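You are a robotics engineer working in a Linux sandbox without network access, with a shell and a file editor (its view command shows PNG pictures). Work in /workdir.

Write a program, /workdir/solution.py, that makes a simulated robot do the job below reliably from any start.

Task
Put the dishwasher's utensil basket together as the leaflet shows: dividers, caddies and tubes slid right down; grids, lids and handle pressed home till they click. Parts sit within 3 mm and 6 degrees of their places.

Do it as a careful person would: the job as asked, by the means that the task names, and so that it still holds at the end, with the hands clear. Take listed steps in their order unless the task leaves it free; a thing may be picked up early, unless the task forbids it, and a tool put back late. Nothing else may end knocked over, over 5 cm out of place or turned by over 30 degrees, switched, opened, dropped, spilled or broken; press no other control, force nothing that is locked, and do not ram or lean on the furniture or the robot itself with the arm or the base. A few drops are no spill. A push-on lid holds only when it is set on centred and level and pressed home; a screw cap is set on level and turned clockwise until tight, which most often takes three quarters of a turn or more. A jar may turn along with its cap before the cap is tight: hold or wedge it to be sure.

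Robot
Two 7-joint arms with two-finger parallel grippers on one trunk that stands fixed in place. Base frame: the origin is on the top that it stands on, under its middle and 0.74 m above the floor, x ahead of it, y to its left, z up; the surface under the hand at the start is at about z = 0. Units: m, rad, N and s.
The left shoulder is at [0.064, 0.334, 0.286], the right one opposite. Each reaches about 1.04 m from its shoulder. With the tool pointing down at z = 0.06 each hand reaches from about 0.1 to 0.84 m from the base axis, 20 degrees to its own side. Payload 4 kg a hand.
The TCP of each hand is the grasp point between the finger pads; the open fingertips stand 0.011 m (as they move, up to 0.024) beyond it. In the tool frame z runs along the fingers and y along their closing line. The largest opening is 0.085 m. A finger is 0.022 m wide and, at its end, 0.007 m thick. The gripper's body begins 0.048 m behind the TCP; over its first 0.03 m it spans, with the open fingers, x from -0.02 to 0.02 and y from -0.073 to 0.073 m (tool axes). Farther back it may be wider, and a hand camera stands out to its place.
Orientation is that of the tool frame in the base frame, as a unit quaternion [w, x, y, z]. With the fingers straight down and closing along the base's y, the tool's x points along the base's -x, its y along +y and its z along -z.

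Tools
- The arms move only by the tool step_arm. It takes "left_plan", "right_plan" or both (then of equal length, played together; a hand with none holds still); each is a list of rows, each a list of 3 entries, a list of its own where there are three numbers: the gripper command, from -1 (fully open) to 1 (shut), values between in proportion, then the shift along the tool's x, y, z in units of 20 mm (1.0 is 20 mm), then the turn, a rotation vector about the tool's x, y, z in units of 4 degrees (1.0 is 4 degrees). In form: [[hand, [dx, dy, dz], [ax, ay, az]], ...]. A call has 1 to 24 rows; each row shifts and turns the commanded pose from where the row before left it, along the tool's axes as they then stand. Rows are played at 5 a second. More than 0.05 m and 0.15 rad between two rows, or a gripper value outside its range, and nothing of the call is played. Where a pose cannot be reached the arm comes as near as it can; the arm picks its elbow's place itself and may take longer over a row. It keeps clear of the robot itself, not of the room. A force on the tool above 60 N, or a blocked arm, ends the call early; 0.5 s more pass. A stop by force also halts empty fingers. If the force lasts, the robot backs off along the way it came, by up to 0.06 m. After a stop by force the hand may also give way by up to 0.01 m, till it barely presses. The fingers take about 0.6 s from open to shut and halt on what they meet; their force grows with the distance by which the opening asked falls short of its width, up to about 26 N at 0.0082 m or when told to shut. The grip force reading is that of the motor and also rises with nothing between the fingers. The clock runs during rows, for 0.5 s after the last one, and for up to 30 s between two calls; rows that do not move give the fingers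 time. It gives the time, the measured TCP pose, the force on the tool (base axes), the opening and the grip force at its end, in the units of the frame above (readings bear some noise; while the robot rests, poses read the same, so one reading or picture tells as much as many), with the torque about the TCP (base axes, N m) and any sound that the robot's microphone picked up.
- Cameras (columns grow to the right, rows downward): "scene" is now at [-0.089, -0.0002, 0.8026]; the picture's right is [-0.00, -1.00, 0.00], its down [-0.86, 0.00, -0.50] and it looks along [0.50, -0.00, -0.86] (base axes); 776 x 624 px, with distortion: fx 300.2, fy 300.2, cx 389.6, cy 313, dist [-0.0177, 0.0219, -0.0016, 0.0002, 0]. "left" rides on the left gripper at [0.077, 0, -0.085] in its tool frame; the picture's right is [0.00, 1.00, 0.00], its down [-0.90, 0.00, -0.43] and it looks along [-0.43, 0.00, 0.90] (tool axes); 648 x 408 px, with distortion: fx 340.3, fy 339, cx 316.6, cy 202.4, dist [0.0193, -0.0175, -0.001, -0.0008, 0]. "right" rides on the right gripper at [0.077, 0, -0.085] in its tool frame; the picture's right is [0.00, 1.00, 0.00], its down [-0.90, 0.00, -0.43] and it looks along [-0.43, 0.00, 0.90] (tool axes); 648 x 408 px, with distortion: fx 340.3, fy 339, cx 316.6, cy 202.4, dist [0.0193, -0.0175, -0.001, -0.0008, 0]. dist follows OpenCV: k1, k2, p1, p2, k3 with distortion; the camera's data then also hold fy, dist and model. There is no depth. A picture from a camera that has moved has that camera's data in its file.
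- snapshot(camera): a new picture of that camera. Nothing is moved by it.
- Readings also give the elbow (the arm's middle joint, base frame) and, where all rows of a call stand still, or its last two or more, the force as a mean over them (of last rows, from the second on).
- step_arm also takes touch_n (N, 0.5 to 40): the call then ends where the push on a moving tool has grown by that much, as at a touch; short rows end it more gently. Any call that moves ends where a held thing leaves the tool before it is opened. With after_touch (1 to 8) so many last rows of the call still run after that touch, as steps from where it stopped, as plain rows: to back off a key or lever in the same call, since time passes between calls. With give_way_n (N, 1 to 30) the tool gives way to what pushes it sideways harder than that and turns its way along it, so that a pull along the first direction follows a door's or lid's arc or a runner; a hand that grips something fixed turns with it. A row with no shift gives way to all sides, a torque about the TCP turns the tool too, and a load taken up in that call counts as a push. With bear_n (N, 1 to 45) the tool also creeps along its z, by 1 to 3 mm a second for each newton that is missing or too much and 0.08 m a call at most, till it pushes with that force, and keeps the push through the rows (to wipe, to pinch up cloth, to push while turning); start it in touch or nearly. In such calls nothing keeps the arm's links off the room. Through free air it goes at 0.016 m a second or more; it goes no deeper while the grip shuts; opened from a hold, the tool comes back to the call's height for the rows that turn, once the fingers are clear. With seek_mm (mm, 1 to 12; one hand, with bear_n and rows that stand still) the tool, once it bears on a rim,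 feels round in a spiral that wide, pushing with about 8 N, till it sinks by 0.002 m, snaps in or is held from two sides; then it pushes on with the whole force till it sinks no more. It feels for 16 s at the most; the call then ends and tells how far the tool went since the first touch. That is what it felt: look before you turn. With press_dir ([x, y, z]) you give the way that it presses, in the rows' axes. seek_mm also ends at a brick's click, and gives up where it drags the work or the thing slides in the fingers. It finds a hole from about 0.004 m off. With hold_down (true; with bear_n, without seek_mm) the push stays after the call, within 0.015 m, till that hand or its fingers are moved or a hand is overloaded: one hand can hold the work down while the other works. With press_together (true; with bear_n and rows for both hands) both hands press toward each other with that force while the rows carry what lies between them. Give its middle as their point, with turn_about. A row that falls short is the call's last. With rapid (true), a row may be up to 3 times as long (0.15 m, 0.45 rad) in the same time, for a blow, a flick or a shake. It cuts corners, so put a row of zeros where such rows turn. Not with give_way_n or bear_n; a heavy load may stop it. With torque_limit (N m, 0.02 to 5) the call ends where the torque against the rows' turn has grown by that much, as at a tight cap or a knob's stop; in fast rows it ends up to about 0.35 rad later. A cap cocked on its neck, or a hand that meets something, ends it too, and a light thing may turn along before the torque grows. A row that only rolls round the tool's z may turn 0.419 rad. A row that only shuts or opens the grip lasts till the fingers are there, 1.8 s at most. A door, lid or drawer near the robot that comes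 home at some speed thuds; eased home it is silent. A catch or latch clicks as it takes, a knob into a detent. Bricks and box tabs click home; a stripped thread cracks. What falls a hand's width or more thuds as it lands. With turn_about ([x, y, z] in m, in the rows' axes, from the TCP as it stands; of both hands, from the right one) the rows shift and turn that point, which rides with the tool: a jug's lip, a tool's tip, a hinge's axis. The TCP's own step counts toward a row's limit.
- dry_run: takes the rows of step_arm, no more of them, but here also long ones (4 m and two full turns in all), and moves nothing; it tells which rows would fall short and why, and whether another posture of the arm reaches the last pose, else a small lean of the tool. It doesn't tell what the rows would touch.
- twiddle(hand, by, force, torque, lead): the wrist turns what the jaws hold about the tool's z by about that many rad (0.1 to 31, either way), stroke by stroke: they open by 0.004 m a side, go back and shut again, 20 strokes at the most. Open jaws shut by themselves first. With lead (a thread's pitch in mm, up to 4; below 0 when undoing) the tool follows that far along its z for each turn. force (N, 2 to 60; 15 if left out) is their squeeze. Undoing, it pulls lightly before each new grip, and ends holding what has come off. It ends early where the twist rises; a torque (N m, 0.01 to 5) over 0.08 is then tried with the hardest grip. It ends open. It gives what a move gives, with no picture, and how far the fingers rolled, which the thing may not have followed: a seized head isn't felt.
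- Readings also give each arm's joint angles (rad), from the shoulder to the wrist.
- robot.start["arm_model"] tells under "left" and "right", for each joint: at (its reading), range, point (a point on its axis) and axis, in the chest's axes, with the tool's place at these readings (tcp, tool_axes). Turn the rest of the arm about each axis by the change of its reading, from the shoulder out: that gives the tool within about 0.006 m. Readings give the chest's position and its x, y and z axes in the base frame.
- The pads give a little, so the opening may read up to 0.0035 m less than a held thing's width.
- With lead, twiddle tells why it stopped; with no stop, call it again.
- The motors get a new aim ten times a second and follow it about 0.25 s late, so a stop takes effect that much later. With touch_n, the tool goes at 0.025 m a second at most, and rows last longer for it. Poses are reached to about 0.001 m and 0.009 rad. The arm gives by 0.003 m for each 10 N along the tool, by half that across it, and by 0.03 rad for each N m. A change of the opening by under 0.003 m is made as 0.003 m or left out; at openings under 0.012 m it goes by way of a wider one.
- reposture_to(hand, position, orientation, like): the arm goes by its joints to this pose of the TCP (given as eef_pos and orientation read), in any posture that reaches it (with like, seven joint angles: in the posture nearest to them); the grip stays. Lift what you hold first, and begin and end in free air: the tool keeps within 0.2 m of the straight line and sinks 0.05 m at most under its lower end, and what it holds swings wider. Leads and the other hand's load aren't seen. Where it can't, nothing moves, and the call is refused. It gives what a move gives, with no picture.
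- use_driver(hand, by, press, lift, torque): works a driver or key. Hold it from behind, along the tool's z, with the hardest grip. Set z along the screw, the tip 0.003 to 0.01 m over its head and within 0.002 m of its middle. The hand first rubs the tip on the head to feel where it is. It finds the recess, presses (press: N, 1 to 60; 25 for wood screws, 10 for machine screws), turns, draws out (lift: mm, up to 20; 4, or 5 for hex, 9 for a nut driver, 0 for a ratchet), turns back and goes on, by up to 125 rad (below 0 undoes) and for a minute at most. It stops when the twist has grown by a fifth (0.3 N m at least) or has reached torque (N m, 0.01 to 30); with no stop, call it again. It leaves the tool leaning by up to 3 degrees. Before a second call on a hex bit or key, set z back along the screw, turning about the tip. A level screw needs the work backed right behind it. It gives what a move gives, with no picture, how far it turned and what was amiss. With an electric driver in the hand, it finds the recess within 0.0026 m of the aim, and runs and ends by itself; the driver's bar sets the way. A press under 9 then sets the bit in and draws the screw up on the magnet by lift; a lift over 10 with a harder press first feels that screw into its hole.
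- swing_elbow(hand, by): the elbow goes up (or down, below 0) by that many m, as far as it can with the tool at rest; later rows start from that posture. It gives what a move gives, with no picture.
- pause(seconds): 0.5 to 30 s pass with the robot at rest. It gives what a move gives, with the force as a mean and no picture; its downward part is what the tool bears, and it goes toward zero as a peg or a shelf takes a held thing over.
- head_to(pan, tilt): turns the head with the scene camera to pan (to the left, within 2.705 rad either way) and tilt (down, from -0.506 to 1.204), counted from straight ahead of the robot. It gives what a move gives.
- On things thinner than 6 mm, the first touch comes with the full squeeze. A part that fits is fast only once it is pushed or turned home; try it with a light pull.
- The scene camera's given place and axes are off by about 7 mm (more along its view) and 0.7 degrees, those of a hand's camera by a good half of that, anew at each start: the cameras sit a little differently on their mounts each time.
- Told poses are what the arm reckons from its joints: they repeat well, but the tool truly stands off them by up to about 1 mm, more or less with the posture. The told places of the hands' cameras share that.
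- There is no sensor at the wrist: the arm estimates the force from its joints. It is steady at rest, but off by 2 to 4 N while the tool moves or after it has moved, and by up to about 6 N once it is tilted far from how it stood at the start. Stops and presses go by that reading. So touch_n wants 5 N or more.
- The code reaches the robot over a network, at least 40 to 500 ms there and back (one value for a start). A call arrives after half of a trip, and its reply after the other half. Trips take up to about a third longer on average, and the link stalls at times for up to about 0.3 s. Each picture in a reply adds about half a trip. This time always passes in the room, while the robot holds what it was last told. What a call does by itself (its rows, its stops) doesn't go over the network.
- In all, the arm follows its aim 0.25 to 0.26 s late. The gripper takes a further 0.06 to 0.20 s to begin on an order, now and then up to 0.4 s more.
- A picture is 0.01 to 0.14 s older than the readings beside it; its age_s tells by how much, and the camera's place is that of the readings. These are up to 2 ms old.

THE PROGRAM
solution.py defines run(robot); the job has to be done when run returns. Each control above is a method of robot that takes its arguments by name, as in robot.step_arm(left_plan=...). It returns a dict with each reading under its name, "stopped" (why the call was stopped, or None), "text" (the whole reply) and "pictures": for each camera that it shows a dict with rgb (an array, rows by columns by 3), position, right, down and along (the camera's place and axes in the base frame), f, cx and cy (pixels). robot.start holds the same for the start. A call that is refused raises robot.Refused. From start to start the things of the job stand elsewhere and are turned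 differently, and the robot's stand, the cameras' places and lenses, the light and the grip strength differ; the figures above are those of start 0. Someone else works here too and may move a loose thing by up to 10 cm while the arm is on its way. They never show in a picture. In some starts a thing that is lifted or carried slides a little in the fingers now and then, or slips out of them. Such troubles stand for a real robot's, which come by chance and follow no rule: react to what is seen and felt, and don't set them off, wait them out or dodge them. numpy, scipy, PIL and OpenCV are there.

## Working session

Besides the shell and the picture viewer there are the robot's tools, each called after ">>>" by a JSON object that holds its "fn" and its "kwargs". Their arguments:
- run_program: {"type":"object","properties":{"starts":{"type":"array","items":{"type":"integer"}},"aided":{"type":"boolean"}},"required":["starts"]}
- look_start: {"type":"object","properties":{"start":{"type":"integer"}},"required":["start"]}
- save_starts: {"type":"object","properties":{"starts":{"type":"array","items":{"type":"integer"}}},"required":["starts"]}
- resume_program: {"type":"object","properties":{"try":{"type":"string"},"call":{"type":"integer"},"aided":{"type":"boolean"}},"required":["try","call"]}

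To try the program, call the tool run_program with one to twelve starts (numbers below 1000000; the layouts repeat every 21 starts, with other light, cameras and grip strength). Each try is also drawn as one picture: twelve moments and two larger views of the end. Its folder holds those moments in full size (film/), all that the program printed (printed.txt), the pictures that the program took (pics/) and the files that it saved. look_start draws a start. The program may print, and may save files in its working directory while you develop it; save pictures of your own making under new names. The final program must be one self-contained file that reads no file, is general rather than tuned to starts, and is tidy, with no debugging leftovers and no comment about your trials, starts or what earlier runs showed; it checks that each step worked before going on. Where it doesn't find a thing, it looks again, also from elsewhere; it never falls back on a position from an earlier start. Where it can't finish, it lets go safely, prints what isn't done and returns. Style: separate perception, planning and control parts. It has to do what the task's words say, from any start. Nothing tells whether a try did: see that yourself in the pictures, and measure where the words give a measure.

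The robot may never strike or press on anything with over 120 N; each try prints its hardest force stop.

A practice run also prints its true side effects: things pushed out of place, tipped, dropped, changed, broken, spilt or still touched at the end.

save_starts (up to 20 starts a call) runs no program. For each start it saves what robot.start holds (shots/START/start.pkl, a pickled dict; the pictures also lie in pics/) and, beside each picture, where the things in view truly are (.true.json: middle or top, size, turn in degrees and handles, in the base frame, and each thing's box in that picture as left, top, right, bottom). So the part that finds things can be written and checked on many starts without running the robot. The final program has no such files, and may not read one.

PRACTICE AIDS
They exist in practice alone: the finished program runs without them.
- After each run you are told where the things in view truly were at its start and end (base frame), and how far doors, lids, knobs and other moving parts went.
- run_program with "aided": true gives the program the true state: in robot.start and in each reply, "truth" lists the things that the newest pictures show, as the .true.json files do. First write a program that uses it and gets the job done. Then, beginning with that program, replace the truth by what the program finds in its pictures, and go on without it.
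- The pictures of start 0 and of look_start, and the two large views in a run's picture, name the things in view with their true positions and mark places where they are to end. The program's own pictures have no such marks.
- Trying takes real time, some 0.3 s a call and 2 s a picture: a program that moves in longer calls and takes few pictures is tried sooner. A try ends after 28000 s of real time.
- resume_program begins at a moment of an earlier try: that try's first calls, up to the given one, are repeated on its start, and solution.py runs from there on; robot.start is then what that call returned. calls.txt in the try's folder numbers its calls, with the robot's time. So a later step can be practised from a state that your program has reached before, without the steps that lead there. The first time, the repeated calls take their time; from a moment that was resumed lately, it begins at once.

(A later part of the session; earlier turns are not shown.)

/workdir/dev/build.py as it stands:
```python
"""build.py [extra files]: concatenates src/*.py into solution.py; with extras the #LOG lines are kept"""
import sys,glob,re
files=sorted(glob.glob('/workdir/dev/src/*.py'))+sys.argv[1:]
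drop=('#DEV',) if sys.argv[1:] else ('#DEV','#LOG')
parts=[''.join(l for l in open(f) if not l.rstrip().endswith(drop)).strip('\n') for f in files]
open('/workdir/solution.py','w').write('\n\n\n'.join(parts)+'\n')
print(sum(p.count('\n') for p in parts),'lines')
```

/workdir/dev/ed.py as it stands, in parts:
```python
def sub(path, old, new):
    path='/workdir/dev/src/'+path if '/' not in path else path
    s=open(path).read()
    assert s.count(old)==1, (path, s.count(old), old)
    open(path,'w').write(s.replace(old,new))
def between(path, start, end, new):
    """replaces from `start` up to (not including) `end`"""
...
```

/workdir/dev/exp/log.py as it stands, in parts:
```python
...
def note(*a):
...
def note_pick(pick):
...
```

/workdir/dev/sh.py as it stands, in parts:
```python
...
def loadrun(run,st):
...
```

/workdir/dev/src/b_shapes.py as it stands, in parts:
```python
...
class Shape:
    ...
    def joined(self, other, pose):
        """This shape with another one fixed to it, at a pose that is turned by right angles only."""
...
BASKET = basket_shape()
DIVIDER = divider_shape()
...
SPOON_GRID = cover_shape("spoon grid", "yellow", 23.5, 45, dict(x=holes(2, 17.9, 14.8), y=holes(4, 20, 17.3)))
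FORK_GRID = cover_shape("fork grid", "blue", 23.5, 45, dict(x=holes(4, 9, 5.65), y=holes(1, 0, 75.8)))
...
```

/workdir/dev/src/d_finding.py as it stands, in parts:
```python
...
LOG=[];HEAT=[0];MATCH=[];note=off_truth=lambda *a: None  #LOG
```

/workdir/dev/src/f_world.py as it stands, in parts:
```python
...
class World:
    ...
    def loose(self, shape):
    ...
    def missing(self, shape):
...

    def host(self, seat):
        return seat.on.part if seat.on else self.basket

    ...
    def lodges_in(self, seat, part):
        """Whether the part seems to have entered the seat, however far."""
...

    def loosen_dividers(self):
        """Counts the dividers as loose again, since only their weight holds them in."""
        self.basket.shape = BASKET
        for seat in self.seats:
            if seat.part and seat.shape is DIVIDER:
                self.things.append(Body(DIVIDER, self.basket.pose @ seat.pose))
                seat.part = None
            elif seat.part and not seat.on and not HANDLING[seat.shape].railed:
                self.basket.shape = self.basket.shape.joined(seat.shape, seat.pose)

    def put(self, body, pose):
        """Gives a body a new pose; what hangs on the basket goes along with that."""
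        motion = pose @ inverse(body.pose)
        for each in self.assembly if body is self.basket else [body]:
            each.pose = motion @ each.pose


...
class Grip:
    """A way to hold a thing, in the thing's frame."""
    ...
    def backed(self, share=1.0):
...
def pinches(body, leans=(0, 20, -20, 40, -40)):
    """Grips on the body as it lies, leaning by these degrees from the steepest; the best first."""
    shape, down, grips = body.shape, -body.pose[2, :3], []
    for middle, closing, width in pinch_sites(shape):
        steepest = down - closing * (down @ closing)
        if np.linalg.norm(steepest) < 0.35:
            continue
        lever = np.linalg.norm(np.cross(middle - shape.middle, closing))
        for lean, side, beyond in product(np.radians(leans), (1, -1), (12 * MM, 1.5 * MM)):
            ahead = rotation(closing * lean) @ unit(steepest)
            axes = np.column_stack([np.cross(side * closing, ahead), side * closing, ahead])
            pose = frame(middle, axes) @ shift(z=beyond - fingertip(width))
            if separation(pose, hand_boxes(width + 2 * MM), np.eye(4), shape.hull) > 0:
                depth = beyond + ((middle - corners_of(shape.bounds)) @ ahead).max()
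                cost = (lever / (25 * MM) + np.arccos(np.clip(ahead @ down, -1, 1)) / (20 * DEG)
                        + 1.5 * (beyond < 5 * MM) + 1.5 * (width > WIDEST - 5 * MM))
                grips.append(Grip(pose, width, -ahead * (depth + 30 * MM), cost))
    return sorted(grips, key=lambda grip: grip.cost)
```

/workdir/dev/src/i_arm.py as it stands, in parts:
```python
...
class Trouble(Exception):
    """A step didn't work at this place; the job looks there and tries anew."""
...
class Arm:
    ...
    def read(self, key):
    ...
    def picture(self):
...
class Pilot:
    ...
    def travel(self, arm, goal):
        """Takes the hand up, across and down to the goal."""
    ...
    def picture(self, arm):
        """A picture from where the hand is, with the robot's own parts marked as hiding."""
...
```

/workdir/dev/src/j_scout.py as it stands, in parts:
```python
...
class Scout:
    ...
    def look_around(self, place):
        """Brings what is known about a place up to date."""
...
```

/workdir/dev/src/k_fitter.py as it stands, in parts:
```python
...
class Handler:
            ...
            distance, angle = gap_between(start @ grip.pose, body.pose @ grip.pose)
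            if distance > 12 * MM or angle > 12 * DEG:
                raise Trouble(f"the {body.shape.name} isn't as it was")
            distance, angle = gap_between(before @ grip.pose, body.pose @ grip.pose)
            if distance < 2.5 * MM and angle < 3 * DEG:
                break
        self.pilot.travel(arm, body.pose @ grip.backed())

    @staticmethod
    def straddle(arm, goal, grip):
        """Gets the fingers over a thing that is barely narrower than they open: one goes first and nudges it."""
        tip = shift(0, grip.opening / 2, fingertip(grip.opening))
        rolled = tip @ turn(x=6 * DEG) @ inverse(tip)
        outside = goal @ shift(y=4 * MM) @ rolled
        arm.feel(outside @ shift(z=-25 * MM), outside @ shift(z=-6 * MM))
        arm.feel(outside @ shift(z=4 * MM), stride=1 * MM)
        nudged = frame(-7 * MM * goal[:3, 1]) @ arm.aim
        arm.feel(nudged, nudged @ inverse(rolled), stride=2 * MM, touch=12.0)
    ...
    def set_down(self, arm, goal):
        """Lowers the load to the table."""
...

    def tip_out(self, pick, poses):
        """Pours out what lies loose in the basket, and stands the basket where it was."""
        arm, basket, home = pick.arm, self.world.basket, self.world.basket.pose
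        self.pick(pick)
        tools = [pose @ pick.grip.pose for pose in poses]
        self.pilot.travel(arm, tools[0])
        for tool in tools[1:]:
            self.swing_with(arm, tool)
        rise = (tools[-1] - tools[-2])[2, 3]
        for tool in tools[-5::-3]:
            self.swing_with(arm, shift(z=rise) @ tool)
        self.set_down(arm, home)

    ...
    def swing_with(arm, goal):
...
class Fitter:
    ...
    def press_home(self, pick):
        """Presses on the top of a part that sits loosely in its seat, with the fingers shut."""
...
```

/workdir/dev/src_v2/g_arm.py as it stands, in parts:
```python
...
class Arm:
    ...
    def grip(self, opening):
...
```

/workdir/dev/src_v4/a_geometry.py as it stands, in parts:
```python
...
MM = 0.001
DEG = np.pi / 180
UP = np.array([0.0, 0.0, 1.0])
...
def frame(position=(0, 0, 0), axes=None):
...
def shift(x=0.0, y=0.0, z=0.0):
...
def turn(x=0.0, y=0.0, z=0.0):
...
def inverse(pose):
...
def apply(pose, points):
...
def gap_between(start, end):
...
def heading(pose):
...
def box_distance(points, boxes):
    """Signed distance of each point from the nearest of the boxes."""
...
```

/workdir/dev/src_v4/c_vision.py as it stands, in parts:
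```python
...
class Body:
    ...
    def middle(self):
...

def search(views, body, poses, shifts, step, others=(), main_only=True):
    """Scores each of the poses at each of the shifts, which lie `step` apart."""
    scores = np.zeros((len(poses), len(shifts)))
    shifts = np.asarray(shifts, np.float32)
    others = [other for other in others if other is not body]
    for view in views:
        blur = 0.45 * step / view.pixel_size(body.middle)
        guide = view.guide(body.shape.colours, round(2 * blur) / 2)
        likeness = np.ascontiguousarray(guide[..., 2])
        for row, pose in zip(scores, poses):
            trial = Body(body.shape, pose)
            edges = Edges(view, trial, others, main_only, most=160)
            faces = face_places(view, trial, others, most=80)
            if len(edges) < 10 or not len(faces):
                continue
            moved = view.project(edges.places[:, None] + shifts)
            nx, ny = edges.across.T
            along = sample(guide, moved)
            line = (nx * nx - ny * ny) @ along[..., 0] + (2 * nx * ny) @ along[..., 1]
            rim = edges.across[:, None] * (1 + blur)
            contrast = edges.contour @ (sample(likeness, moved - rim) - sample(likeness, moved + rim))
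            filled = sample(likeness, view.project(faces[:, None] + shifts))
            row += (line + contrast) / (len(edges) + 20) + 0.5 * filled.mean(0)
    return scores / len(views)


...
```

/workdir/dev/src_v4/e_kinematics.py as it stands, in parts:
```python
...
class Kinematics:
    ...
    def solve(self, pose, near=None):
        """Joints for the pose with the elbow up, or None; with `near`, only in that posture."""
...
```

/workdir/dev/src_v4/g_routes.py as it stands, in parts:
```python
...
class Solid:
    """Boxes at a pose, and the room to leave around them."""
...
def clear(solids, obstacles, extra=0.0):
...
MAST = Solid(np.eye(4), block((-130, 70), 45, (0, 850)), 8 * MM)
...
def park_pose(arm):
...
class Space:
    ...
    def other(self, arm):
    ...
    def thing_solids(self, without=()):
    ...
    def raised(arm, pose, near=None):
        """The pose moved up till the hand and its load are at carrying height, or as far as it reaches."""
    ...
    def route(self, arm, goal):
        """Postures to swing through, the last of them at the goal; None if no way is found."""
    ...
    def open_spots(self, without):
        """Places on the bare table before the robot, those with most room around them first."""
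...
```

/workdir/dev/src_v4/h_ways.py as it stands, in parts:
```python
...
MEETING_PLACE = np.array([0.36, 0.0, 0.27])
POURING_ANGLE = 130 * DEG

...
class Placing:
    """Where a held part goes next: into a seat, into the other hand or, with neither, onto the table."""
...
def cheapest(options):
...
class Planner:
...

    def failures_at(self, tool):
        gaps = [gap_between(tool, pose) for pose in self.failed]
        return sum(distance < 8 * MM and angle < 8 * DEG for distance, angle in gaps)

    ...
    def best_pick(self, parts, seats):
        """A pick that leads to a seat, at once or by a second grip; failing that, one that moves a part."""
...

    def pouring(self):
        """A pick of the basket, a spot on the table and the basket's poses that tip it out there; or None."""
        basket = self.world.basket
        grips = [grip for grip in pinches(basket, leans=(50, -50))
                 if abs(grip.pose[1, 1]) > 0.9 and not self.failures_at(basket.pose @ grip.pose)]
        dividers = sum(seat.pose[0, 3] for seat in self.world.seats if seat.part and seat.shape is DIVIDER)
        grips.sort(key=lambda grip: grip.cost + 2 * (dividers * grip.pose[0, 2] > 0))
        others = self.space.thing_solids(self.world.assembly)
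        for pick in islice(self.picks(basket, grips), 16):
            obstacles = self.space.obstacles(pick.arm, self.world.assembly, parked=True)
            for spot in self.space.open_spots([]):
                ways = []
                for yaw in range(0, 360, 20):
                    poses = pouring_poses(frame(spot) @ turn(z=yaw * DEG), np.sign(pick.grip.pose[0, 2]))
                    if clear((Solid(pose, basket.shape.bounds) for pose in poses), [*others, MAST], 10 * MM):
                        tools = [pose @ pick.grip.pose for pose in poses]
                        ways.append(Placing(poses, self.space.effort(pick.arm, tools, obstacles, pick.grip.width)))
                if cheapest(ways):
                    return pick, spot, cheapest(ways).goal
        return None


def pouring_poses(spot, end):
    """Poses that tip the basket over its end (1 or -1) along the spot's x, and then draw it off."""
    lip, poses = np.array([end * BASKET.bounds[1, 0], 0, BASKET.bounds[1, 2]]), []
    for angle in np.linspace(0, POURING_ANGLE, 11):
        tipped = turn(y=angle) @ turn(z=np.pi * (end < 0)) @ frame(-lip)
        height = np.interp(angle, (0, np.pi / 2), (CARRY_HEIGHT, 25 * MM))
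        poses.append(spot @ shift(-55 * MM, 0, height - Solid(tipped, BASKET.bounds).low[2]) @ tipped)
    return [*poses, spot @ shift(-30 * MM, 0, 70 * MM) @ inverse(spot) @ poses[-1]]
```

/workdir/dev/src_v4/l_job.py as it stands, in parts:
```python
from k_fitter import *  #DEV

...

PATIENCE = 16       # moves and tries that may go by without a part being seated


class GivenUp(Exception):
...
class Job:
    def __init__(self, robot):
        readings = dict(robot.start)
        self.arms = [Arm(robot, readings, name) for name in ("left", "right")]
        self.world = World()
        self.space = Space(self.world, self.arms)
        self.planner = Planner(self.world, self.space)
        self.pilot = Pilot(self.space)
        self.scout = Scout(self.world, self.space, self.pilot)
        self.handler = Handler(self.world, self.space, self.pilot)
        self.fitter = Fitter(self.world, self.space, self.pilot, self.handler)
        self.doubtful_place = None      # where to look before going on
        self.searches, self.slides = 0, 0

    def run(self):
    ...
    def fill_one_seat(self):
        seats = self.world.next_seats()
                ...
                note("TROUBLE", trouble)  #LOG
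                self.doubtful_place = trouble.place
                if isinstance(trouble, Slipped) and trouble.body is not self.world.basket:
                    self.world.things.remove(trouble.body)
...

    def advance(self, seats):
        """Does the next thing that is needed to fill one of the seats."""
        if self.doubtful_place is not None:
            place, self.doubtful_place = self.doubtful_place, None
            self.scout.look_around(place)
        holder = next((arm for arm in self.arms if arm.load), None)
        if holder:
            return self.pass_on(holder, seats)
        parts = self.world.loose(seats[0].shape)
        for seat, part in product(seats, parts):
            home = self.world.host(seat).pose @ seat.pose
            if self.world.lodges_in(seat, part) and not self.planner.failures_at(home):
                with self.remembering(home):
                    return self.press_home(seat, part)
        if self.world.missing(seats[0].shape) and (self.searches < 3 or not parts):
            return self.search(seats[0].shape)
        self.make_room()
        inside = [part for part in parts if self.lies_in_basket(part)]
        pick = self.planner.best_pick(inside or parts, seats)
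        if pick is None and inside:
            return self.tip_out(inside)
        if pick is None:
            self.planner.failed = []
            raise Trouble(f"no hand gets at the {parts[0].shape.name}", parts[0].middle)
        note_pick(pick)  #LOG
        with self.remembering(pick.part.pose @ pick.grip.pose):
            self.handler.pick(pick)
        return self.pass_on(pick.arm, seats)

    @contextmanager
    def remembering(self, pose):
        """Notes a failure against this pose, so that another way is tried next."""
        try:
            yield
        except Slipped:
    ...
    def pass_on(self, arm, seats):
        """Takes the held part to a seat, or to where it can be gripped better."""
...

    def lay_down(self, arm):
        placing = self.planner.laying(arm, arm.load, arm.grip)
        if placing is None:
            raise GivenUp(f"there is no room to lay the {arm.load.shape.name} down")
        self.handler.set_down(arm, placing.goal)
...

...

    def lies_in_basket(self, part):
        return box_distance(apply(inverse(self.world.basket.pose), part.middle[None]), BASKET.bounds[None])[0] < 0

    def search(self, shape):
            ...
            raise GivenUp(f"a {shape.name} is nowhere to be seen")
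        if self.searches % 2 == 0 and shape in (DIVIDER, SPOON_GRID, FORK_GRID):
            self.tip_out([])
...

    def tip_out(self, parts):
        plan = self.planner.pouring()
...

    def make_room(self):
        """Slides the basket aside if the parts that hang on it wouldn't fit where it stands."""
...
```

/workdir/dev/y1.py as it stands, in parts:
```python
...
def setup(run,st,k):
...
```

View /tmp/o.png

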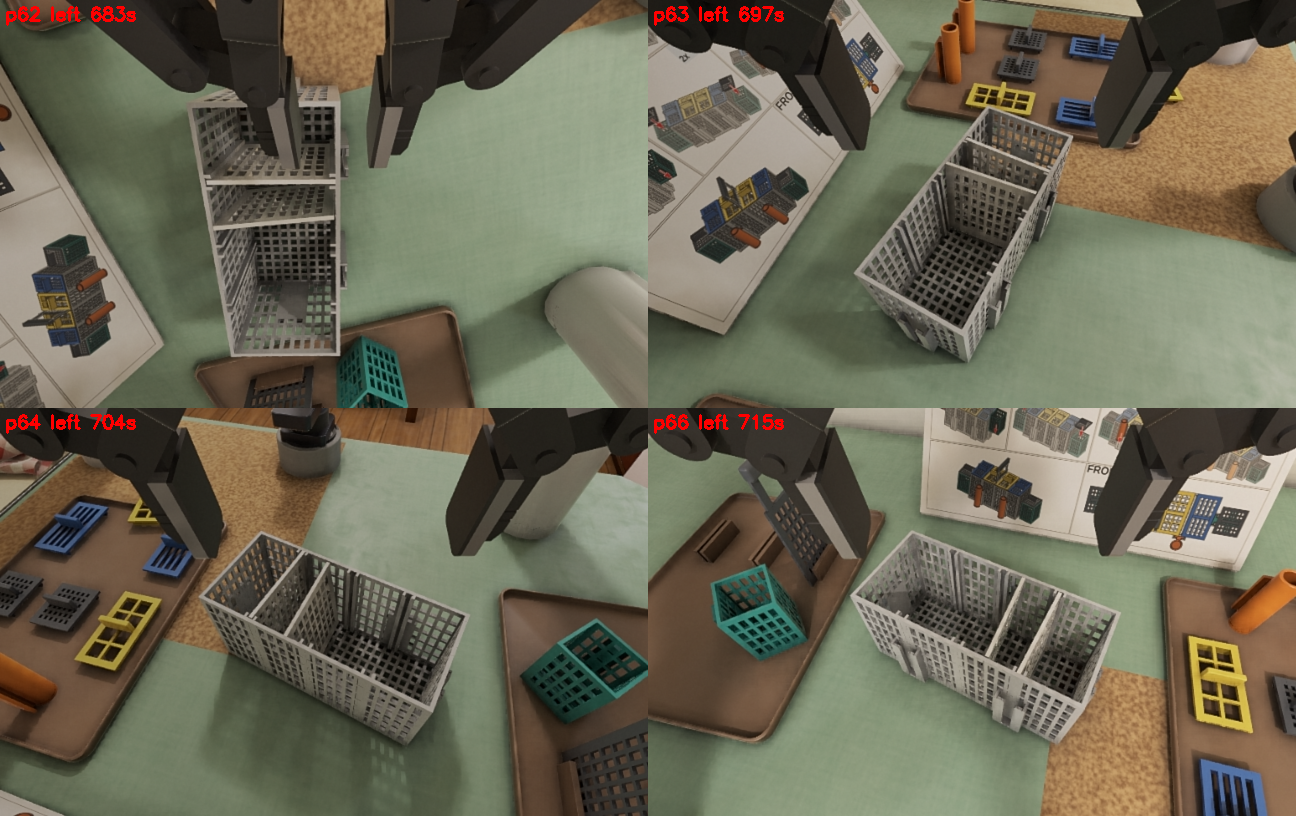

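```bash
cd /workdir/dev; cat ed.py; cat > /tmp/e.py <<'E'
import sys; sys.path.insert(0,'/workdir/dev')
from ed import *
sub('f_world','''grips.append(Grip(pose, width, -ahead * (depth + 30 * MM), cost))''','''grips.append(Grip(pose, width, -ahead * min(depth + 30 * MM, 70 * MM), cost))''')
between('f_world','    def loosen_dividers(self):','    def put(self','''    def empty_divider_seats(self):
        """Counts the dividers as missing, since only their weight held them in."""
        pieces, self.basket.shape = self.basket.shape.pieces, BASKET
        for shape, pose in pieces:
            if shape is not DIVIDER:
                self.basket.shape = self.basket.shape.joined(shape, pose)
        for seat in self.seats:
            if seat.shape is DIVIDER:
                seat.part = None

''')
sub('f_world','''    def host(self, seat):''','''    def is_astray(self, part):
        """Whether a loose part lies in the basket or on it."""
        over = BASKET.bounds + [0 * UP, 50 * MM * UP]
        return box_distance(apply(inverse(self.basket.pose), part.middle[None]), over[None])[0] < 0

    def host(self, seat):''')
sub('h_ways','POURING_ANGLE = 130 * DEG','POURING_LEAN, POURING_ANGLE = 50, 145      # degrees, of the hand on the basket and of the basket')
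sub('h_ways','''    def failures_at(self, tool):
        gaps = [gap_between(tool, pose) for pose in self.failed]
        return sum(distance < 8 * MM and angle < 8 * DEG for distance, angle in gaps)''','''    def failures_at(self, tool, reach=8 * MM, turned=8 * DEG):
        gaps = [gap_between(tool, pose) for pose in self.failed]
        return sum(distance < reach and angle < turned for distance, angle in gaps)''')
s=open('/workdir/dev/src/h_ways.py').read()
s=s[:s.index('    def pouring(self):')]+'''    def pouring(self):
        """A pick of the basket, a spot on the table and the basket's poses that tip it out there; or None."""
        basket = self.world.basket
        grips = [grip for grip in pinches(basket, leans=(POURING_LEAN, -POURING_LEAN))
                 if abs(grip.pose[1, 1]) > 0.9 and grip.pose[1, 0] * grip.pose[2, 0] != 2
                 and not self.failures_at(basket.pose @ grip.pose, 35 * MM, np.pi)]
        picks, spots = list(islice(self.picks(basket, grips), 24)), self.space.open_spots([])
        others = [*self.space.thing_solids([basket]), MAST, *map(base_solid, self.space.arms)]
        for height, pick in product((25 * MM, 60 * MM, 100 * MM), picks):
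            obstacles, ways = self.space.obstacles(pick.arm, [basket], parked=True), []
            for spot, yaw in product(spots, range(0, 360, 20)):
                poses = pouring_poses(frame(spot + UP * height) @ turn(z=yaw * DEG), np.sign(pick.grip.pose[0, 2]))
                tools = [pose @ pick.grip.pose for pose in poses[::-1]]
                effort = self.space.effort(pick.arm, tools, obstacles, pick.grip.width)
                if effort < np.inf and clear((Solid(pose, basket.shape.bounds) for pose in poses), others, 10 * MM):
                    ways.append(Placing((spot, poses), effort))
            if ways:
                return pick, *cheapest(ways).goal
        return None


def pouring_poses(spot, end):
    """Poses that tip the basket over its end (1 or -1) towards the spot's x, and then draw it off."""
    lip, poses = np.array([end * BASKET.bounds[1, 0], 0, BASKET.bounds[1, 2]]), []
    for angle in np.radians(np.linspace(POURING_LEAN, POURING_ANGLE, 8)):
        tipped = turn(y=angle) @ turn(z=np.pi * (end < 0)) @ frame(-lip)
        height = np.interp(angle, (POURING_LEAN * DEG, np.pi / 2), (80 * MM, 0))
        poses.append(spot @ shift(z=height - Solid(tipped, BASKET.bounds).low[2]) @ tipped)
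    return [*poses, poses[-1] @ shift(z=-90 * MM)]
'''
s=s.replace(" and grip.pose[1, 0] * grip.pose[2, 0] != 2\n                 and"," and")
open('/workdir/dev/src/h_ways.py','w').write(s)
E
python3 /tmp/e.py
cat > y2.py <<'E'
from y1 import *
for run,sts in ((15,(3,4,6,8)),(18,(0,7,9,10)),(21,(16,17,18,19)),(16,(1,2,5))):
  for st in sts:
    sh=loadrun(run,st); k=next(k for k,s in enumerate(sh) if s['load']=='divider')
    sh,w,sp,pl=setup(run,st,k)
    t=time.time(); plan=pl.pouring()
    if not plan: print(st,'None',w.basket.middle,time.time()-t); continue
    pick,spot,poses=plan; arm=pick.arm
    o=sp.other(arm); o.joints=o.kinematics.solve(park_pose(o)); arm.joints=arm.kinematics.solve(park_pose(arm))
    r1=sp.route(arm,sp.raised(arm,w.basket.pose@pick.grip.backed()))
    arm.load,arm.grip,arm.opening=w.basket,pick.grip,0.003
    arm.joints=arm.kinematics.solve(sp.raised(arm,w.basket.pose@pick.grip.pose))
    r2=sp.route(arm,sp.raised(arm,poses[0]@pick.grip.pose))
    last=poses[-2]@pick.grip.pose
    print(st,'basket',w.basket.middle[:2],round(heading(w.basket.pose)/DEG),arm.name,'grip',np.round(pick.grip.pose[:3,3]*1e3),'spot',spot[:2],'h',round(Solid(poses[-2],BASKET.bounds).low[2]*1e3),'dir',last[:3,2],'routes',r1 and len(r1),r2 and len(r2),round(time.time()-t,1))
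E
python3 y2.py
```

```text
def sub(path, old, new):
    path='/workdir/dev/src/'+path if '/' not in path else path
    s=open(path).read()
    assert s.count(old)==1, (path, s.count(old), old)
    open(path,'w').write(s.replace(old,new))
def between(path, start, end, new):
    """replaces from `start` up to (not including) `end`"""
    path='/workdir/dev/src/'+path if '/' not in path else path
    s=open(path).read()
    assert s.count(start)==1, (path, s.count(start), start)
    i=s.index(start); j=s.index(end,i+1) if end else len(s)
    open(path,'w').write(s[:i]+new+s[j:])
3 None [0.42 0.15 0.05] 4.3988237380981445
4 None [0.43 0.14 0.05] 4.837080955505371
6 None [0.46 0.13 0.05] 4.813063144683838
8 None [0.45 0.16 0.05] 4.516166687011719
0 None [0.41 0.03 0.05] 3.8446316719055176
7 None [0.45 0.1  0.05] 5.217159748077393
9 None [0.43 0.16 0.05] 4.244011163711548
10 None [0.44 0.11 0.05] 4.859503746032715
16 None [0.43 0.09 0.05] 5.002682209014893
17 None [0.43 0.15 0.05] 4.802646636962891
18 None [0.45 0.13 0.05] 4.685469388961792
19 None [0.43 0.13 0.05] 4.858335256576538Traceback (most recent call last):
  File "/tmp/e.py", line 3, in <module>
    sub('f_world','''grips.append(Grip(pose, width, -ahead * (depth + 30 * MM), cost))''','''grips.append(Grip(pose, width, -ahead * min(depth + 30 * MM, 70 * MM), cost))''')
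    ~~~^^^^^^^^^^^^^^^^^^^^^^^^^^^^^^^^^^^^^^^^^^^^^^^^^^^^^^^^^^^^^^^^^^^^^^^^^^^^^^^^^^^^^^^^^^^^^^^^^^^^^^^^^^^^^^^^^^^^^^^^^^^^^^^^^^^^^^^^^^^^^^^^^^^^^^^^^^^^^^^^^^^^^^^
  File "/workdir/dev/ed.py", line 3, in sub
    s=open(path).read()
      ~~~~^^^^^^
FileNotFoundError: [Errno 2] No such file or directory: '/workdir/dev/src/f_world'
Traceback (most recent call last):
  File "/workdir/dev/y2.py", line 4, in <module>
    sh=loadrun(run,st); k=next(k for k,s in enumerate(sh) if s['load']=='divider')
                          ~~~~^^^^^^^^^^^^^^^^^^^^^^^^^^^^^^^^^^^^^^^^^^^^^^^^^^^^
StopIteration
```

```bash
cd /workdir/dev; sed -i "s#path='/workdir/dev/src/'+path if '/' not in path else path#path=('/workdir/dev/src/'+path.replace('.py','')+'.py') if '/' not in path else path#" ed.py; python3 /tmp/e.py; sed -i "s/k=next(k for k,s in enumerate(sh) if s\['load'\]=='divider')/k=next(k for k,s in enumerate(sh) if s['load'])-1/" y2.py; python3 y2.py
```

```text
3 basket [0.42 0.15] -78 right grip [  6. -42.  98.] spot [0.27 0.06] h 25 dir [-0.76  0.64  0.09] routes 1 1 2.1
4 basket [0.43 0.14] -89 right grip [ 58. -42.  98.] spot [0.24 0.06] h 25 dir [-0.76  0.64  0.09] routes 1 2 3.0
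6 basket [0.46 0.13] -88 right grip [ 58. -42.  98.] spot [0.24 0.06] h 25 dir [-0.76  0.64  0.09] routes 1 2 2.9
8 basket [0.45 0.16] -92 right grip [  6. -42.  98.] spot [0.27 0.09] h 25 dir [-0.76  0.64  0.09] routes 1 2 2.1
0 basket [0.41 0.03] -108 right grip [-39. -42.  98.] spot [0.24 0.09] h 100 dir [-0.17  0.98  0.09] routes 2 2 6.4
7 basket [0.45 0.1 ] -91 right grip [  6. -42.  98.] spot [0.27 0.06] h 25 dir [-0.76  0.64  0.09] routes 1 1 2.0
9 basket [0.43 0.16] 87 right grip [-65. -42.  98.] spot [0.27 0.03] h 25 dir [-0.5   0.86  0.09] routes 1 1 3.4
10 basket [0.44 0.11] 92 right grip [-13. -42.  98.] spot [0.3  0.03] h 60 dir [-0.17  0.98  0.09] routes 1 1 4.2
16 basket [0.43 0.09] -96 right grip [  6. -42.  98.] spot [0.24 0.09] h 60 dir [-0.17  0.98  0.09] routes 1 1 3.7
17 basket [0.43 0.15] -75 right grip [  6. -42.  98.] spot [0.24 0.06] h 25 dir [-0.76  0.64  0.09] routes 1 2 2.1
18 basket [0.45 0.13] -94 left grip [-58. -42.  98.] spot [0.27 0.06] h 25 dir [-0.5  -0.86  0.09] routes 2 1 3.0
19 basket [0.43 0.13] -84 right grip [  6. -42.  98.] spot [0.27 0.06] h 25 dir [-0.76  0.64  0.09] routes 1 1 1.9Traceback (most recent call last):
  File "/workdir/dev/y2.py", line 4, in <module>
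    sh=loadrun(run,st); k=next(k for k,s in enumerate(sh) if s['load'])-1
                          ~~~~^^^^^^^^^^^^^^^^^^^^^^^^^^^^^^^^^^^^^^^^^
StopIteration
```

```bash
cd /workdir/dev; cat > /tmp/e.py <<'E'
import sys; sys.path.insert(0,'/workdir/dev')
from ed import *
sub('h_ways','''                tools = [pose @ pick.grip.pose for pose in poses[::-1]]
                effort = self.space.effort(pick.arm, tools, obstacles, pick.grip.width)
                if effort < np.inf and clear((Solid(pose, basket.shape.bounds) for pose in poses), others, 10 * MM):
                    ways.append(Placing((spot, poses), effort))
            if ways:
                return pick, *cheapest(ways).goal
''','''                if clear((Solid(pose, basket.shape.bounds) for pose in poses[::-1]), others, 10 * MM):
                    tools = [pose @ pick.grip.pose for pose in poses]
                    ways.append((self.space.effort(pick.arm, tools, obstacles, pick.grip.width), spot, tools))
            effort, spot, tools = min(ways, key=lambda way: way[0], default=(np.inf, None, None))
            if effort < np.inf:
                return pick, spot, tools
''')
sub('h_ways',"a spot on the table and the basket's poses that tip it out there","a spot on the table and the tool's poses that tip it out there")
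between('k_fitter','    def tip_out(self, pick, poses):','    @staticmethod\n    def swing_with','''    def pour(self, arm, tools):
        """Takes the held basket through these poses of the tool, and back at the height of the last one."""
        self.pilot.travel(arm, tools[0])
        for tool in tools[1:]:
            self.swing_with(arm, tool)
            arm.picture()  #LOG
        for tool in tools[-4::-2]:
            self.swing_with(arm, shift(z=max(0.0, (tools[-1] - tool)[2, 3])) @ tool)

''')
between('l_job','    def advance(self, seats):','    @contextmanager','''    def advance(self, seats):
        """Does the next thing that is needed to fill one of the seats."""
        world, shape = self.world, seats[0].shape
        holder = next((arm for arm in self.arms if arm.load), None)
        if holder and holder.load is world.basket:
            return self.lay_down(holder)
        if self.doubtful_place is not None:
            place, self.doubtful_place = self.doubtful_place, None
            return self.scout.look_around(place)
        if holder:
            return self.pass_on(holder, seats)
        parts = world.loose(shape)
        for seat, part in product(seats, parts):
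            home = world.host(seat).pose @ seat.pose
            if world.lodges_in(seat, part) and not self.planner.failures_at(home):
                with self.remembering(home):
                    return self.press_home(seat, part)
        if world.missing(shape) and (self.searches < 3 or not parts):
            return self.search(shape)
        strays = list(filter(world.is_astray, parts))
        if not strays:
            self.make_room()
        pick = self.planner.best_pick(strays or parts, seats)
        if strays and shape in POURABLE and (pick is None or len(self.planner.failed) > 1):
            return self.tip_out(strays)
        if pick is None:
            self.planner.failed = []
            raise Trouble(f"no hand gets at the {shape.name}", (strays or parts)[0].middle)
        note_pick(pick)  #LOG
        with self.remembering(pick.part.pose @ pick.grip.pose):
            self.handler.pick(pick)
        return self.pass_on(pick.arm, seats)

''')
sub('l_job','''    def lay_down(self, arm):
''','''    def lay_down(self, arm):
        if arm.load is self.world.basket:
            return self.handler.set_down(arm, self.basket_place)
''')
between('l_job','    def lies_in_basket','    def search(','')
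sub('l_job','shape in (DIVIDER, SPOON_GRID, FORK_GRID)','shape in POURABLE')
sub('l_job','''PATIENCE = 16       # moves and tries that may go by without a part being seated
''','''PATIENCE = 30       # looks, moves and tries that may go by without a part being seated
POURABLE = (DIVIDER, SPOON_GRID, FORK_GRID)     # the basket is still open and bare when these go in
''')
between('l_job','    def tip_out(self, parts):','    def make_room','''    def tip_out(self, strays):
        """Pours what lies loose in the basket onto the table."""
        plan = self.planner.pouring()
        note("tip out", plan and (plan[0].arm.name, plan[1], np.round(plan[0].grip.pose[:3, 3] / MM)))  #LOG
        if plan is None:
            raise GivenUp("the basket can't be tipped out")
        (pick, spot, tools), self.basket_place = plan, self.world.basket.pose
        with self.remembering(pick.part.pose @ pick.grip.pose):
            self.handler.pick(pick)
        self.world.things = [body for body in self.world.things if body not in strays]
        self.world.empty_divider_seats()
        self.planner.failed, self.doubtful_place = [], (spot + self.basket_place[:3, 3]) / 2
        self.handler.pour(pick.arm, tools)

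''')
sub('l_job','''        self.searches, self.slides = 0, 0
''','''        self.basket_place = None        # where the basket stood before it was lifted
        self.searches, self.slides = 0, 0
''')
sub('l_job','''                self.doubtful_place = trouble.place
''','''                self.doubtful_place = self.doubtful_place if trouble.place is None else trouble.place
''')
E
python3 /tmp/e.py; python3 y2.py 2>/dev/null | cut -c1-150; echo "dict(seed=2, prob=dict(default=1.0), until='spoon grid', when=(7,10), aim=('divider',))" > cfg.txt; python3 build.py exp/log.py exp/inject.py
```

```text
3 basket [0.42 0.15] -78 right grip [  6. -42.  98.] spot [0.27 0.06] h -16 dir [ 0.44 -0.37 -0.82] routes 1 None 2.7
4 basket [0.43 0.14] -89 right grip [ 58. -42.  98.] spot [0.24 0.06] h 14 dir [ 0.44 -0.37 -0.82] routes 1 None 6.2
6 basket [0.46 0.13] -88 right grip [ 58. -42.  98.] spot [0.24 0.06] h 14 dir [ 0.44 -0.37 -0.82] routes 1 None 6.3
8 basket [0.45 0.16] -92 right grip [  6. -42.  98.] spot [0.27 0.09] h -16 dir [ 0.44 -0.37 -0.82] routes 1 None 2.9
0 basket [0.41 0.03] -108 left grip [ 13. -42.  98.] spot [0.24 0.09] h 63 dir [ 0.29  0.5  -0.82] routes 1 None 15.1
7 basket [0.45 0.1 ] -91 right grip [  6. -42.  98.] spot [0.27 0.06] h -16 dir [ 0.44 -0.37 -0.82] routes 1 None 2.9
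9 basket [0.43 0.16] 87 right grip [-65. -42.  98.] spot [0.27 0.03] h 18 dir [ 0.35 -0.61  0.71] routes 1 2 8.3
10 basket [0.44 0.11] 92 right grip [-13. -42.  98.] spot [0.3  0.03] h 23 dir [ 0.1  -0.56 -0.82] routes 1 None 11.7
16 basket [0.43 0.09] -96 right grip [  6. -42.  98.] spot [0.24 0.09] h 19 dir [ 0.12 -0.7   0.71] routes 1 2 7.6
17 basket [0.43 0.15] -75 right grip [  6. -42.  98.] spot [0.24 0.06] h -16 dir [ 0.44 -0.37 -0.82] routes 1 None 2.7
18 basket [0.45 0.13] -94 left grip [-58. -42.  98.] spot [0.27 0.06] h 14 dir [ 0.29  0.5  -0.82] routes 2 None 6.0
19 basket [0.43 0.13] -84 right grip [  6. -42.  98.] spot [0.27 0.06] h -16 dir [ 0.44 -0.37 -0.82] routes 1 None 2.7
2780 lines
```

>>> {"fn": "run_program", "kwargs": {"starts": [16,17,18,19], "aided": true}}

```text
start 16: the program ran to its end; ended at 1255 s after 542 calls; force stops 0; side effects: none; picture: runs/022_start16/film.png
truly, at the start (base frame, m): utensil basket middle [0.427, 0.082, 0.05], turned -96.0 degrees; basket divider middle [0.416, 0.5, 0.052], turned -87.0 degrees; side caddy middle [0.277, 0.627, 0.035], turned 11.0 degrees; chopstick tube middle [0.456, -0.14, 0.044], turned -180.0 degrees; basket divider middle [0.42, 0.425, 0.052], turned -87.0 degrees; side caddy middle [0.315, 0.355, 0.039], turned -46.0 degrees; chopstick tube middle [0.456, -0.22, 0.044], turned -180.0 degrees; caddy lid middle [0.36, -0.18, 0.017], turned -90.0 degrees; fork grid middle [0.245, -0.102, 0.017], turned -90.0 degrees; spoon grid middle [0.172, -0.178, 0.016], turned -74.0 degrees; caddy lid middle [0.36, -0.258, 0.017], turned -90.0 degrees; fork grid middle [0.245, -0.258, 0.017], turned -90.0 degrees; spoon grid middle [0.37, -0.102, 0.017], turned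 -90.0 degrees; basket handle middle [0.424, 0.349, 0.082], turned -87.0 degrees; grid tray middle [0.34, -0.18, 0.006], turned -90.0 degrees; utensil basket leaflet middle [0.635, 0.057, 0.133], turned -91.0 degrees
truly, at the end (base frame, m): utensil basket middle [0.331, 0.075, 0.05], turned -99.0 degrees; basket divider middle [0.326, 0.023, 0.052], turned 81.0 degrees; side caddy middle [0.277, 0.627, 0.035], turned 11.0 degrees; chopstick tube middle [0.456, -0.14, 0.044], turned -180.0 degrees; basket divider middle [0.09, 0.133, 0.002], turned -172.0 degrees; side caddy middle [0.315, 0.355, 0.039], turned -46.0 degrees; chopstick tube middle [0.456, -0.22, 0.044], turned -180.0 degrees; caddy lid middle [0.36, -0.18, 0.017], turned -90.0 degrees; fork grid middle [0.245, -0.102, 0.017], turned -90.0 degrees; spoon grid middle [0.172, -0.178, 0.016], turned -74.0 degrees; caddy lid middle [0.36, -0.258, 0.017], turned -90.0 degrees; fork grid middle [0.245, -0.258, 0.017], turned -90.0 degrees; spoon grid middle [0.37, -0.102, 0.017], turned -90.0 degrees; basket handle middle [0.424, 0.349, 0.082], turned -87.0 degrees; checked napkin middle [0.13, -0.519, 0.017], its own corners [[0.077, -0.516, 0.025], [0.139, -0.607, 0.003], [0.106, -0.561, 0.032], [0.07, -0.408, 0.003]], 19% lying open; divider tray middle [0.36, 0.422, 0.012], turned -87.0 degrees
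Not done: spoon grid, spoon grid, fork grid, fork grid, caddy, caddy, tube, tube, handle

start 17: the program ran to its end; ended at 605 s after 247 calls; force stops 0; side effects: none; picture: runs/022_start17/film.png
truly, at the start (base frame, m): utensil basket middle [0.433, 0.177, 0.05], turned -75.0 degrees; basket divider middle [0.404, 0.518, 0.052], turned -91.0 degrees; side caddy middle [0.29, 0.512, 0.039], turned 118.0 degrees; chopstick tube middle [0.457, -0.158, 0.044], turned 179.0 degrees; basket divider middle [0.404, 0.443, 0.052], turned -91.0 degrees; side caddy middle [0.222, 0.371, 0.039], turned 83.0 degrees; chopstick tube middle [0.456, -0.238, 0.044], turned 179.0 degrees; caddy lid middle [0.361, -0.197, 0.017], turned -91.0 degrees; fork grid middle [0.247, -0.117, 0.017], turned -91.0 degrees; spoon grid middle [0.246, -0.194, 0.017], turned -91.0 degrees; caddy lid middle [0.36, -0.275, 0.017], turned -91.0 degrees; fork grid middle [0.245, -0.272, 0.017], turned -91.0 degrees; spoon grid middle [0.372, -0.119, 0.017], turned -91.0 degrees; basket handle middle [0.403, 0.367, 0.082], turned -91.0 degrees; utensil basket leaflet middle [0.631, 0.136, 0.133], turned -89.0 degrees; grid tray middle [0.341, -0.196, 0.006], turned -91.0 degrees
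truly, at the end (base frame, m): utensil basket middle [0.445, 0.119, 0.05], turned -75.0 degrees; basket divider middle [0.436, 0.17, 0.052], turned 105.0 degrees; side caddy middle [0.29, 0.512, 0.039], turned 118.0 degrees; chopstick tube middle [0.457, -0.158, 0.044], turned 179.0 degrees; basket divider middle [0.462, 0.069, 0.052], turned 105.0 degrees; side caddy middle [0.221, 0.371, 0.039], turned 83.0 degrees; chopstick tube middle [0.456, -0.238, 0.044], turned 179.0 degrees; caddy lid middle [0.361, -0.197, 0.017], turned -91.0 degrees; fork grid middle [0.247, -0.117, 0.017], turned -91.0 degrees; spoon grid middle [0.246, -0.194, 0.017], turned -91.0 degrees; caddy lid middle [0.36, -0.275, 0.017], turned -91.0 degrees; fork grid middle [0.245, -0.272, 0.017], turned -91.0 degrees; spoon grid middle [0.372, -0.119, 0.017], turned -91.0 degrees; basket handle middle [0.403, 0.366, 0.082], turned -91.0 degrees; checked napkin middle [0.13, -0.519, 0.017], its own corners [[0.077, -0.516, 0.025], [0.139, -0.607, 0.003], [0.106, -0.561, 0.032], [0.07, -0.408, 0.003]], 19% lying open; divider tray middle [0.344, 0.443, 0.012], turned -91.0 degrees
Not done: spoon grid, spoon grid, fork grid, fork grid, caddy, caddy, caddy lid, caddy lid, tube, tube, handle

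start 18: the program ran to its end; ended at 685 s after 300 calls; force stops 0; side effects: none; picture: runs/022_start18/film.png
truly, at the start (base frame, m): utensil basket middle [0.452, 0.128, 0.05], turned -94.0 degrees; basket divider middle [0.404, 0.521, 0.052], turned -95.0 degrees; side caddy middle [0.254, 0.514, 0.039], turned -5.0 degrees; chopstick tube middle [0.456, -0.14, 0.044], turned -180.0 degrees; basket divider middle [0.398, 0.447, 0.052], turned -95.0 degrees; side caddy middle [0.269, 0.416, 0.039], turned 139.0 degrees; chopstick tube middle [0.456, -0.22, 0.044], turned -180.0 degrees; caddy lid middle [0.36, -0.18, 0.017], turned -90.0 degrees; fork grid middle [0.245, -0.102, 0.017], turned -90.0 degrees; spoon grid middle [0.245, -0.18, 0.017], turned -90.0 degrees; caddy lid middle [0.36, -0.258, 0.017], turned -90.0 degrees; fork grid middle [0.245, -0.258, 0.017], turned -90.0 degrees; spoon grid middle [0.37, -0.102, 0.017], turned -90.0 degrees; basket handle middle [0.392, 0.371, 0.082], turned -95.0 degrees; utensil basket leaflet middle [0.623, 0.118, 0.133], turned -90.0 degrees; grid tray middle [0.34, -0.18, 0.006], turned -90.0 degrees
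truly, at the end (base frame, m): utensil basket middle [0.453, 0.125, 0.05], turned -94.0 degrees; basket divider middle [0.453, 0.073, 0.052], turned -94.0 degrees; side caddy middle [0.254, 0.513, 0.039], turned -5.0 degrees; chopstick tube middle [0.456, -0.14, 0.044], turned -180.0 degrees; basket divider middle [0.459, 0.177, 0.052], turned 86.0 degrees; side caddy middle [0.269, 0.415, 0.039], turned 139.0 degrees; chopstick tube middle [0.456, -0.22, 0.044], turned -180.0 degrees; caddy lid middle [0.36, -0.18, 0.017], turned -90.0 degrees; fork grid middle [0.245, -0.102, 0.017], turned -90.0 degrees; spoon grid middle [0.245, -0.18, 0.017], turned -90.0 degrees; caddy lid middle [0.36, -0.258, 0.017], turned -90.0 degrees; fork grid middle [0.245, -0.258, 0.017], turned -90.0 degrees; spoon grid middle [0.37, -0.102, 0.017], turned -90.0 degrees; basket handle middle [0.391, 0.37, 0.082], turned -95.0 degrees; checked napkin middle [0.13, -0.519, 0.017], its own corners [[0.077, -0.516, 0.025], [0.139, -0.607, 0.003], [0.106, -0.561, 0.032], [0.07, -0.408, 0.003]], 19% lying open; divider tray middle [0.338, 0.451, 0.012], turned -95.0 degrees
Not done: spoon grid, spoon grid, fork grid, fork grid, caddy, caddy, caddy lid, caddy lid, tube, tube, handle

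start 19: the program ran to its end; ended at 1496 s after 609 calls; force stops 0; side effects: none; picture: runs/022_start19/film.png
truly, at the start (base frame, m): utensil basket middle [0.429, 0.133, 0.05], turned -84.0 degrees; basket divider middle [0.398, 0.521, 0.052], turned -87.0 degrees; side caddy middle [0.294, 0.5, 0.039], turned -118.0 degrees; chopstick tube middle [0.456, -0.14, 0.044], turned -180.0 degrees; basket divider middle [0.402, 0.446, 0.052], turned -87.0 degrees; side caddy middle [0.222, 0.354, 0.039], turned 88.0 degrees; chopstick tube middle [0.456, -0.22, 0.044], turned -180.0 degrees; caddy lid middle [0.36, -0.18, 0.017], turned -90.0 degrees; fork grid middle [0.245, -0.102, 0.017], turned -90.0 degrees; spoon grid middle [0.245, -0.18, 0.017], turned -90.0 degrees; caddy lid middle [0.36, -0.258, 0.017], turned -90.0 degrees; fork grid middle [0.245, -0.258, 0.017], turned -90.0 degrees; spoon grid middle [0.37, -0.102, 0.017], turned -90.0 degrees; basket handle middle [0.405, 0.37, 0.082], turned -87.0 degrees; grid tray middle [0.34, -0.18, 0.006], turned -90.0 degrees; utensil basket leaflet middle [0.628, 0.164, 0.133], turned -88.0 degrees
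truly, at the end (base frame, m): utensil basket middle [0.426, 0.132, 0.053], turned -84.0 degrees; basket divider middle [0.478, 0.177, 0.001], turned -131.0 degrees; side caddy middle [0.294, 0.499, 0.039], turned -118.0 degrees; chopstick tube middle [0.456, -0.14, 0.044], turned -180.0 degrees; basket divider middle [0.224, -0.37, 0.051], turned -149.0 degrees; side caddy middle [0.222, 0.354, 0.039], turned 88.0 degrees; chopstick tube middle [0.456, -0.22, 0.044], turned -180.0 degrees; caddy lid middle [0.36, -0.18, 0.017], turned -90.0 degrees; fork grid middle [0.245, -0.102, 0.017], turned -90.0 degrees; spoon grid middle [0.245, -0.18, 0.017], turned -90.0 degrees; caddy lid middle [0.36, -0.258, 0.017], turned -90.0 degrees; fork grid middle [0.245, -0.258, 0.017], turned -90.0 degrees; spoon grid middle [0.37, -0.102, 0.017], turned -90.0 degrees; basket handle middle [0.405, 0.372, 0.082], turned -87.0 degrees; checked napkin middle [0.13, -0.519, 0.017], its own corners [[0.077, -0.516, 0.025], [0.139, -0.607, 0.003], [0.106, -0.561, 0.032], [0.07, -0.408, 0.003]], 19% lying open; divider tray middle [0.342, 0.442, 0.012], turned -87.0 degrees
While clearing the hands: the divider slipped out of the fingers
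Not done: spoon grid, spoon grid, fork grid, fork grid, caddy, caddy, tube, tube, handle
```

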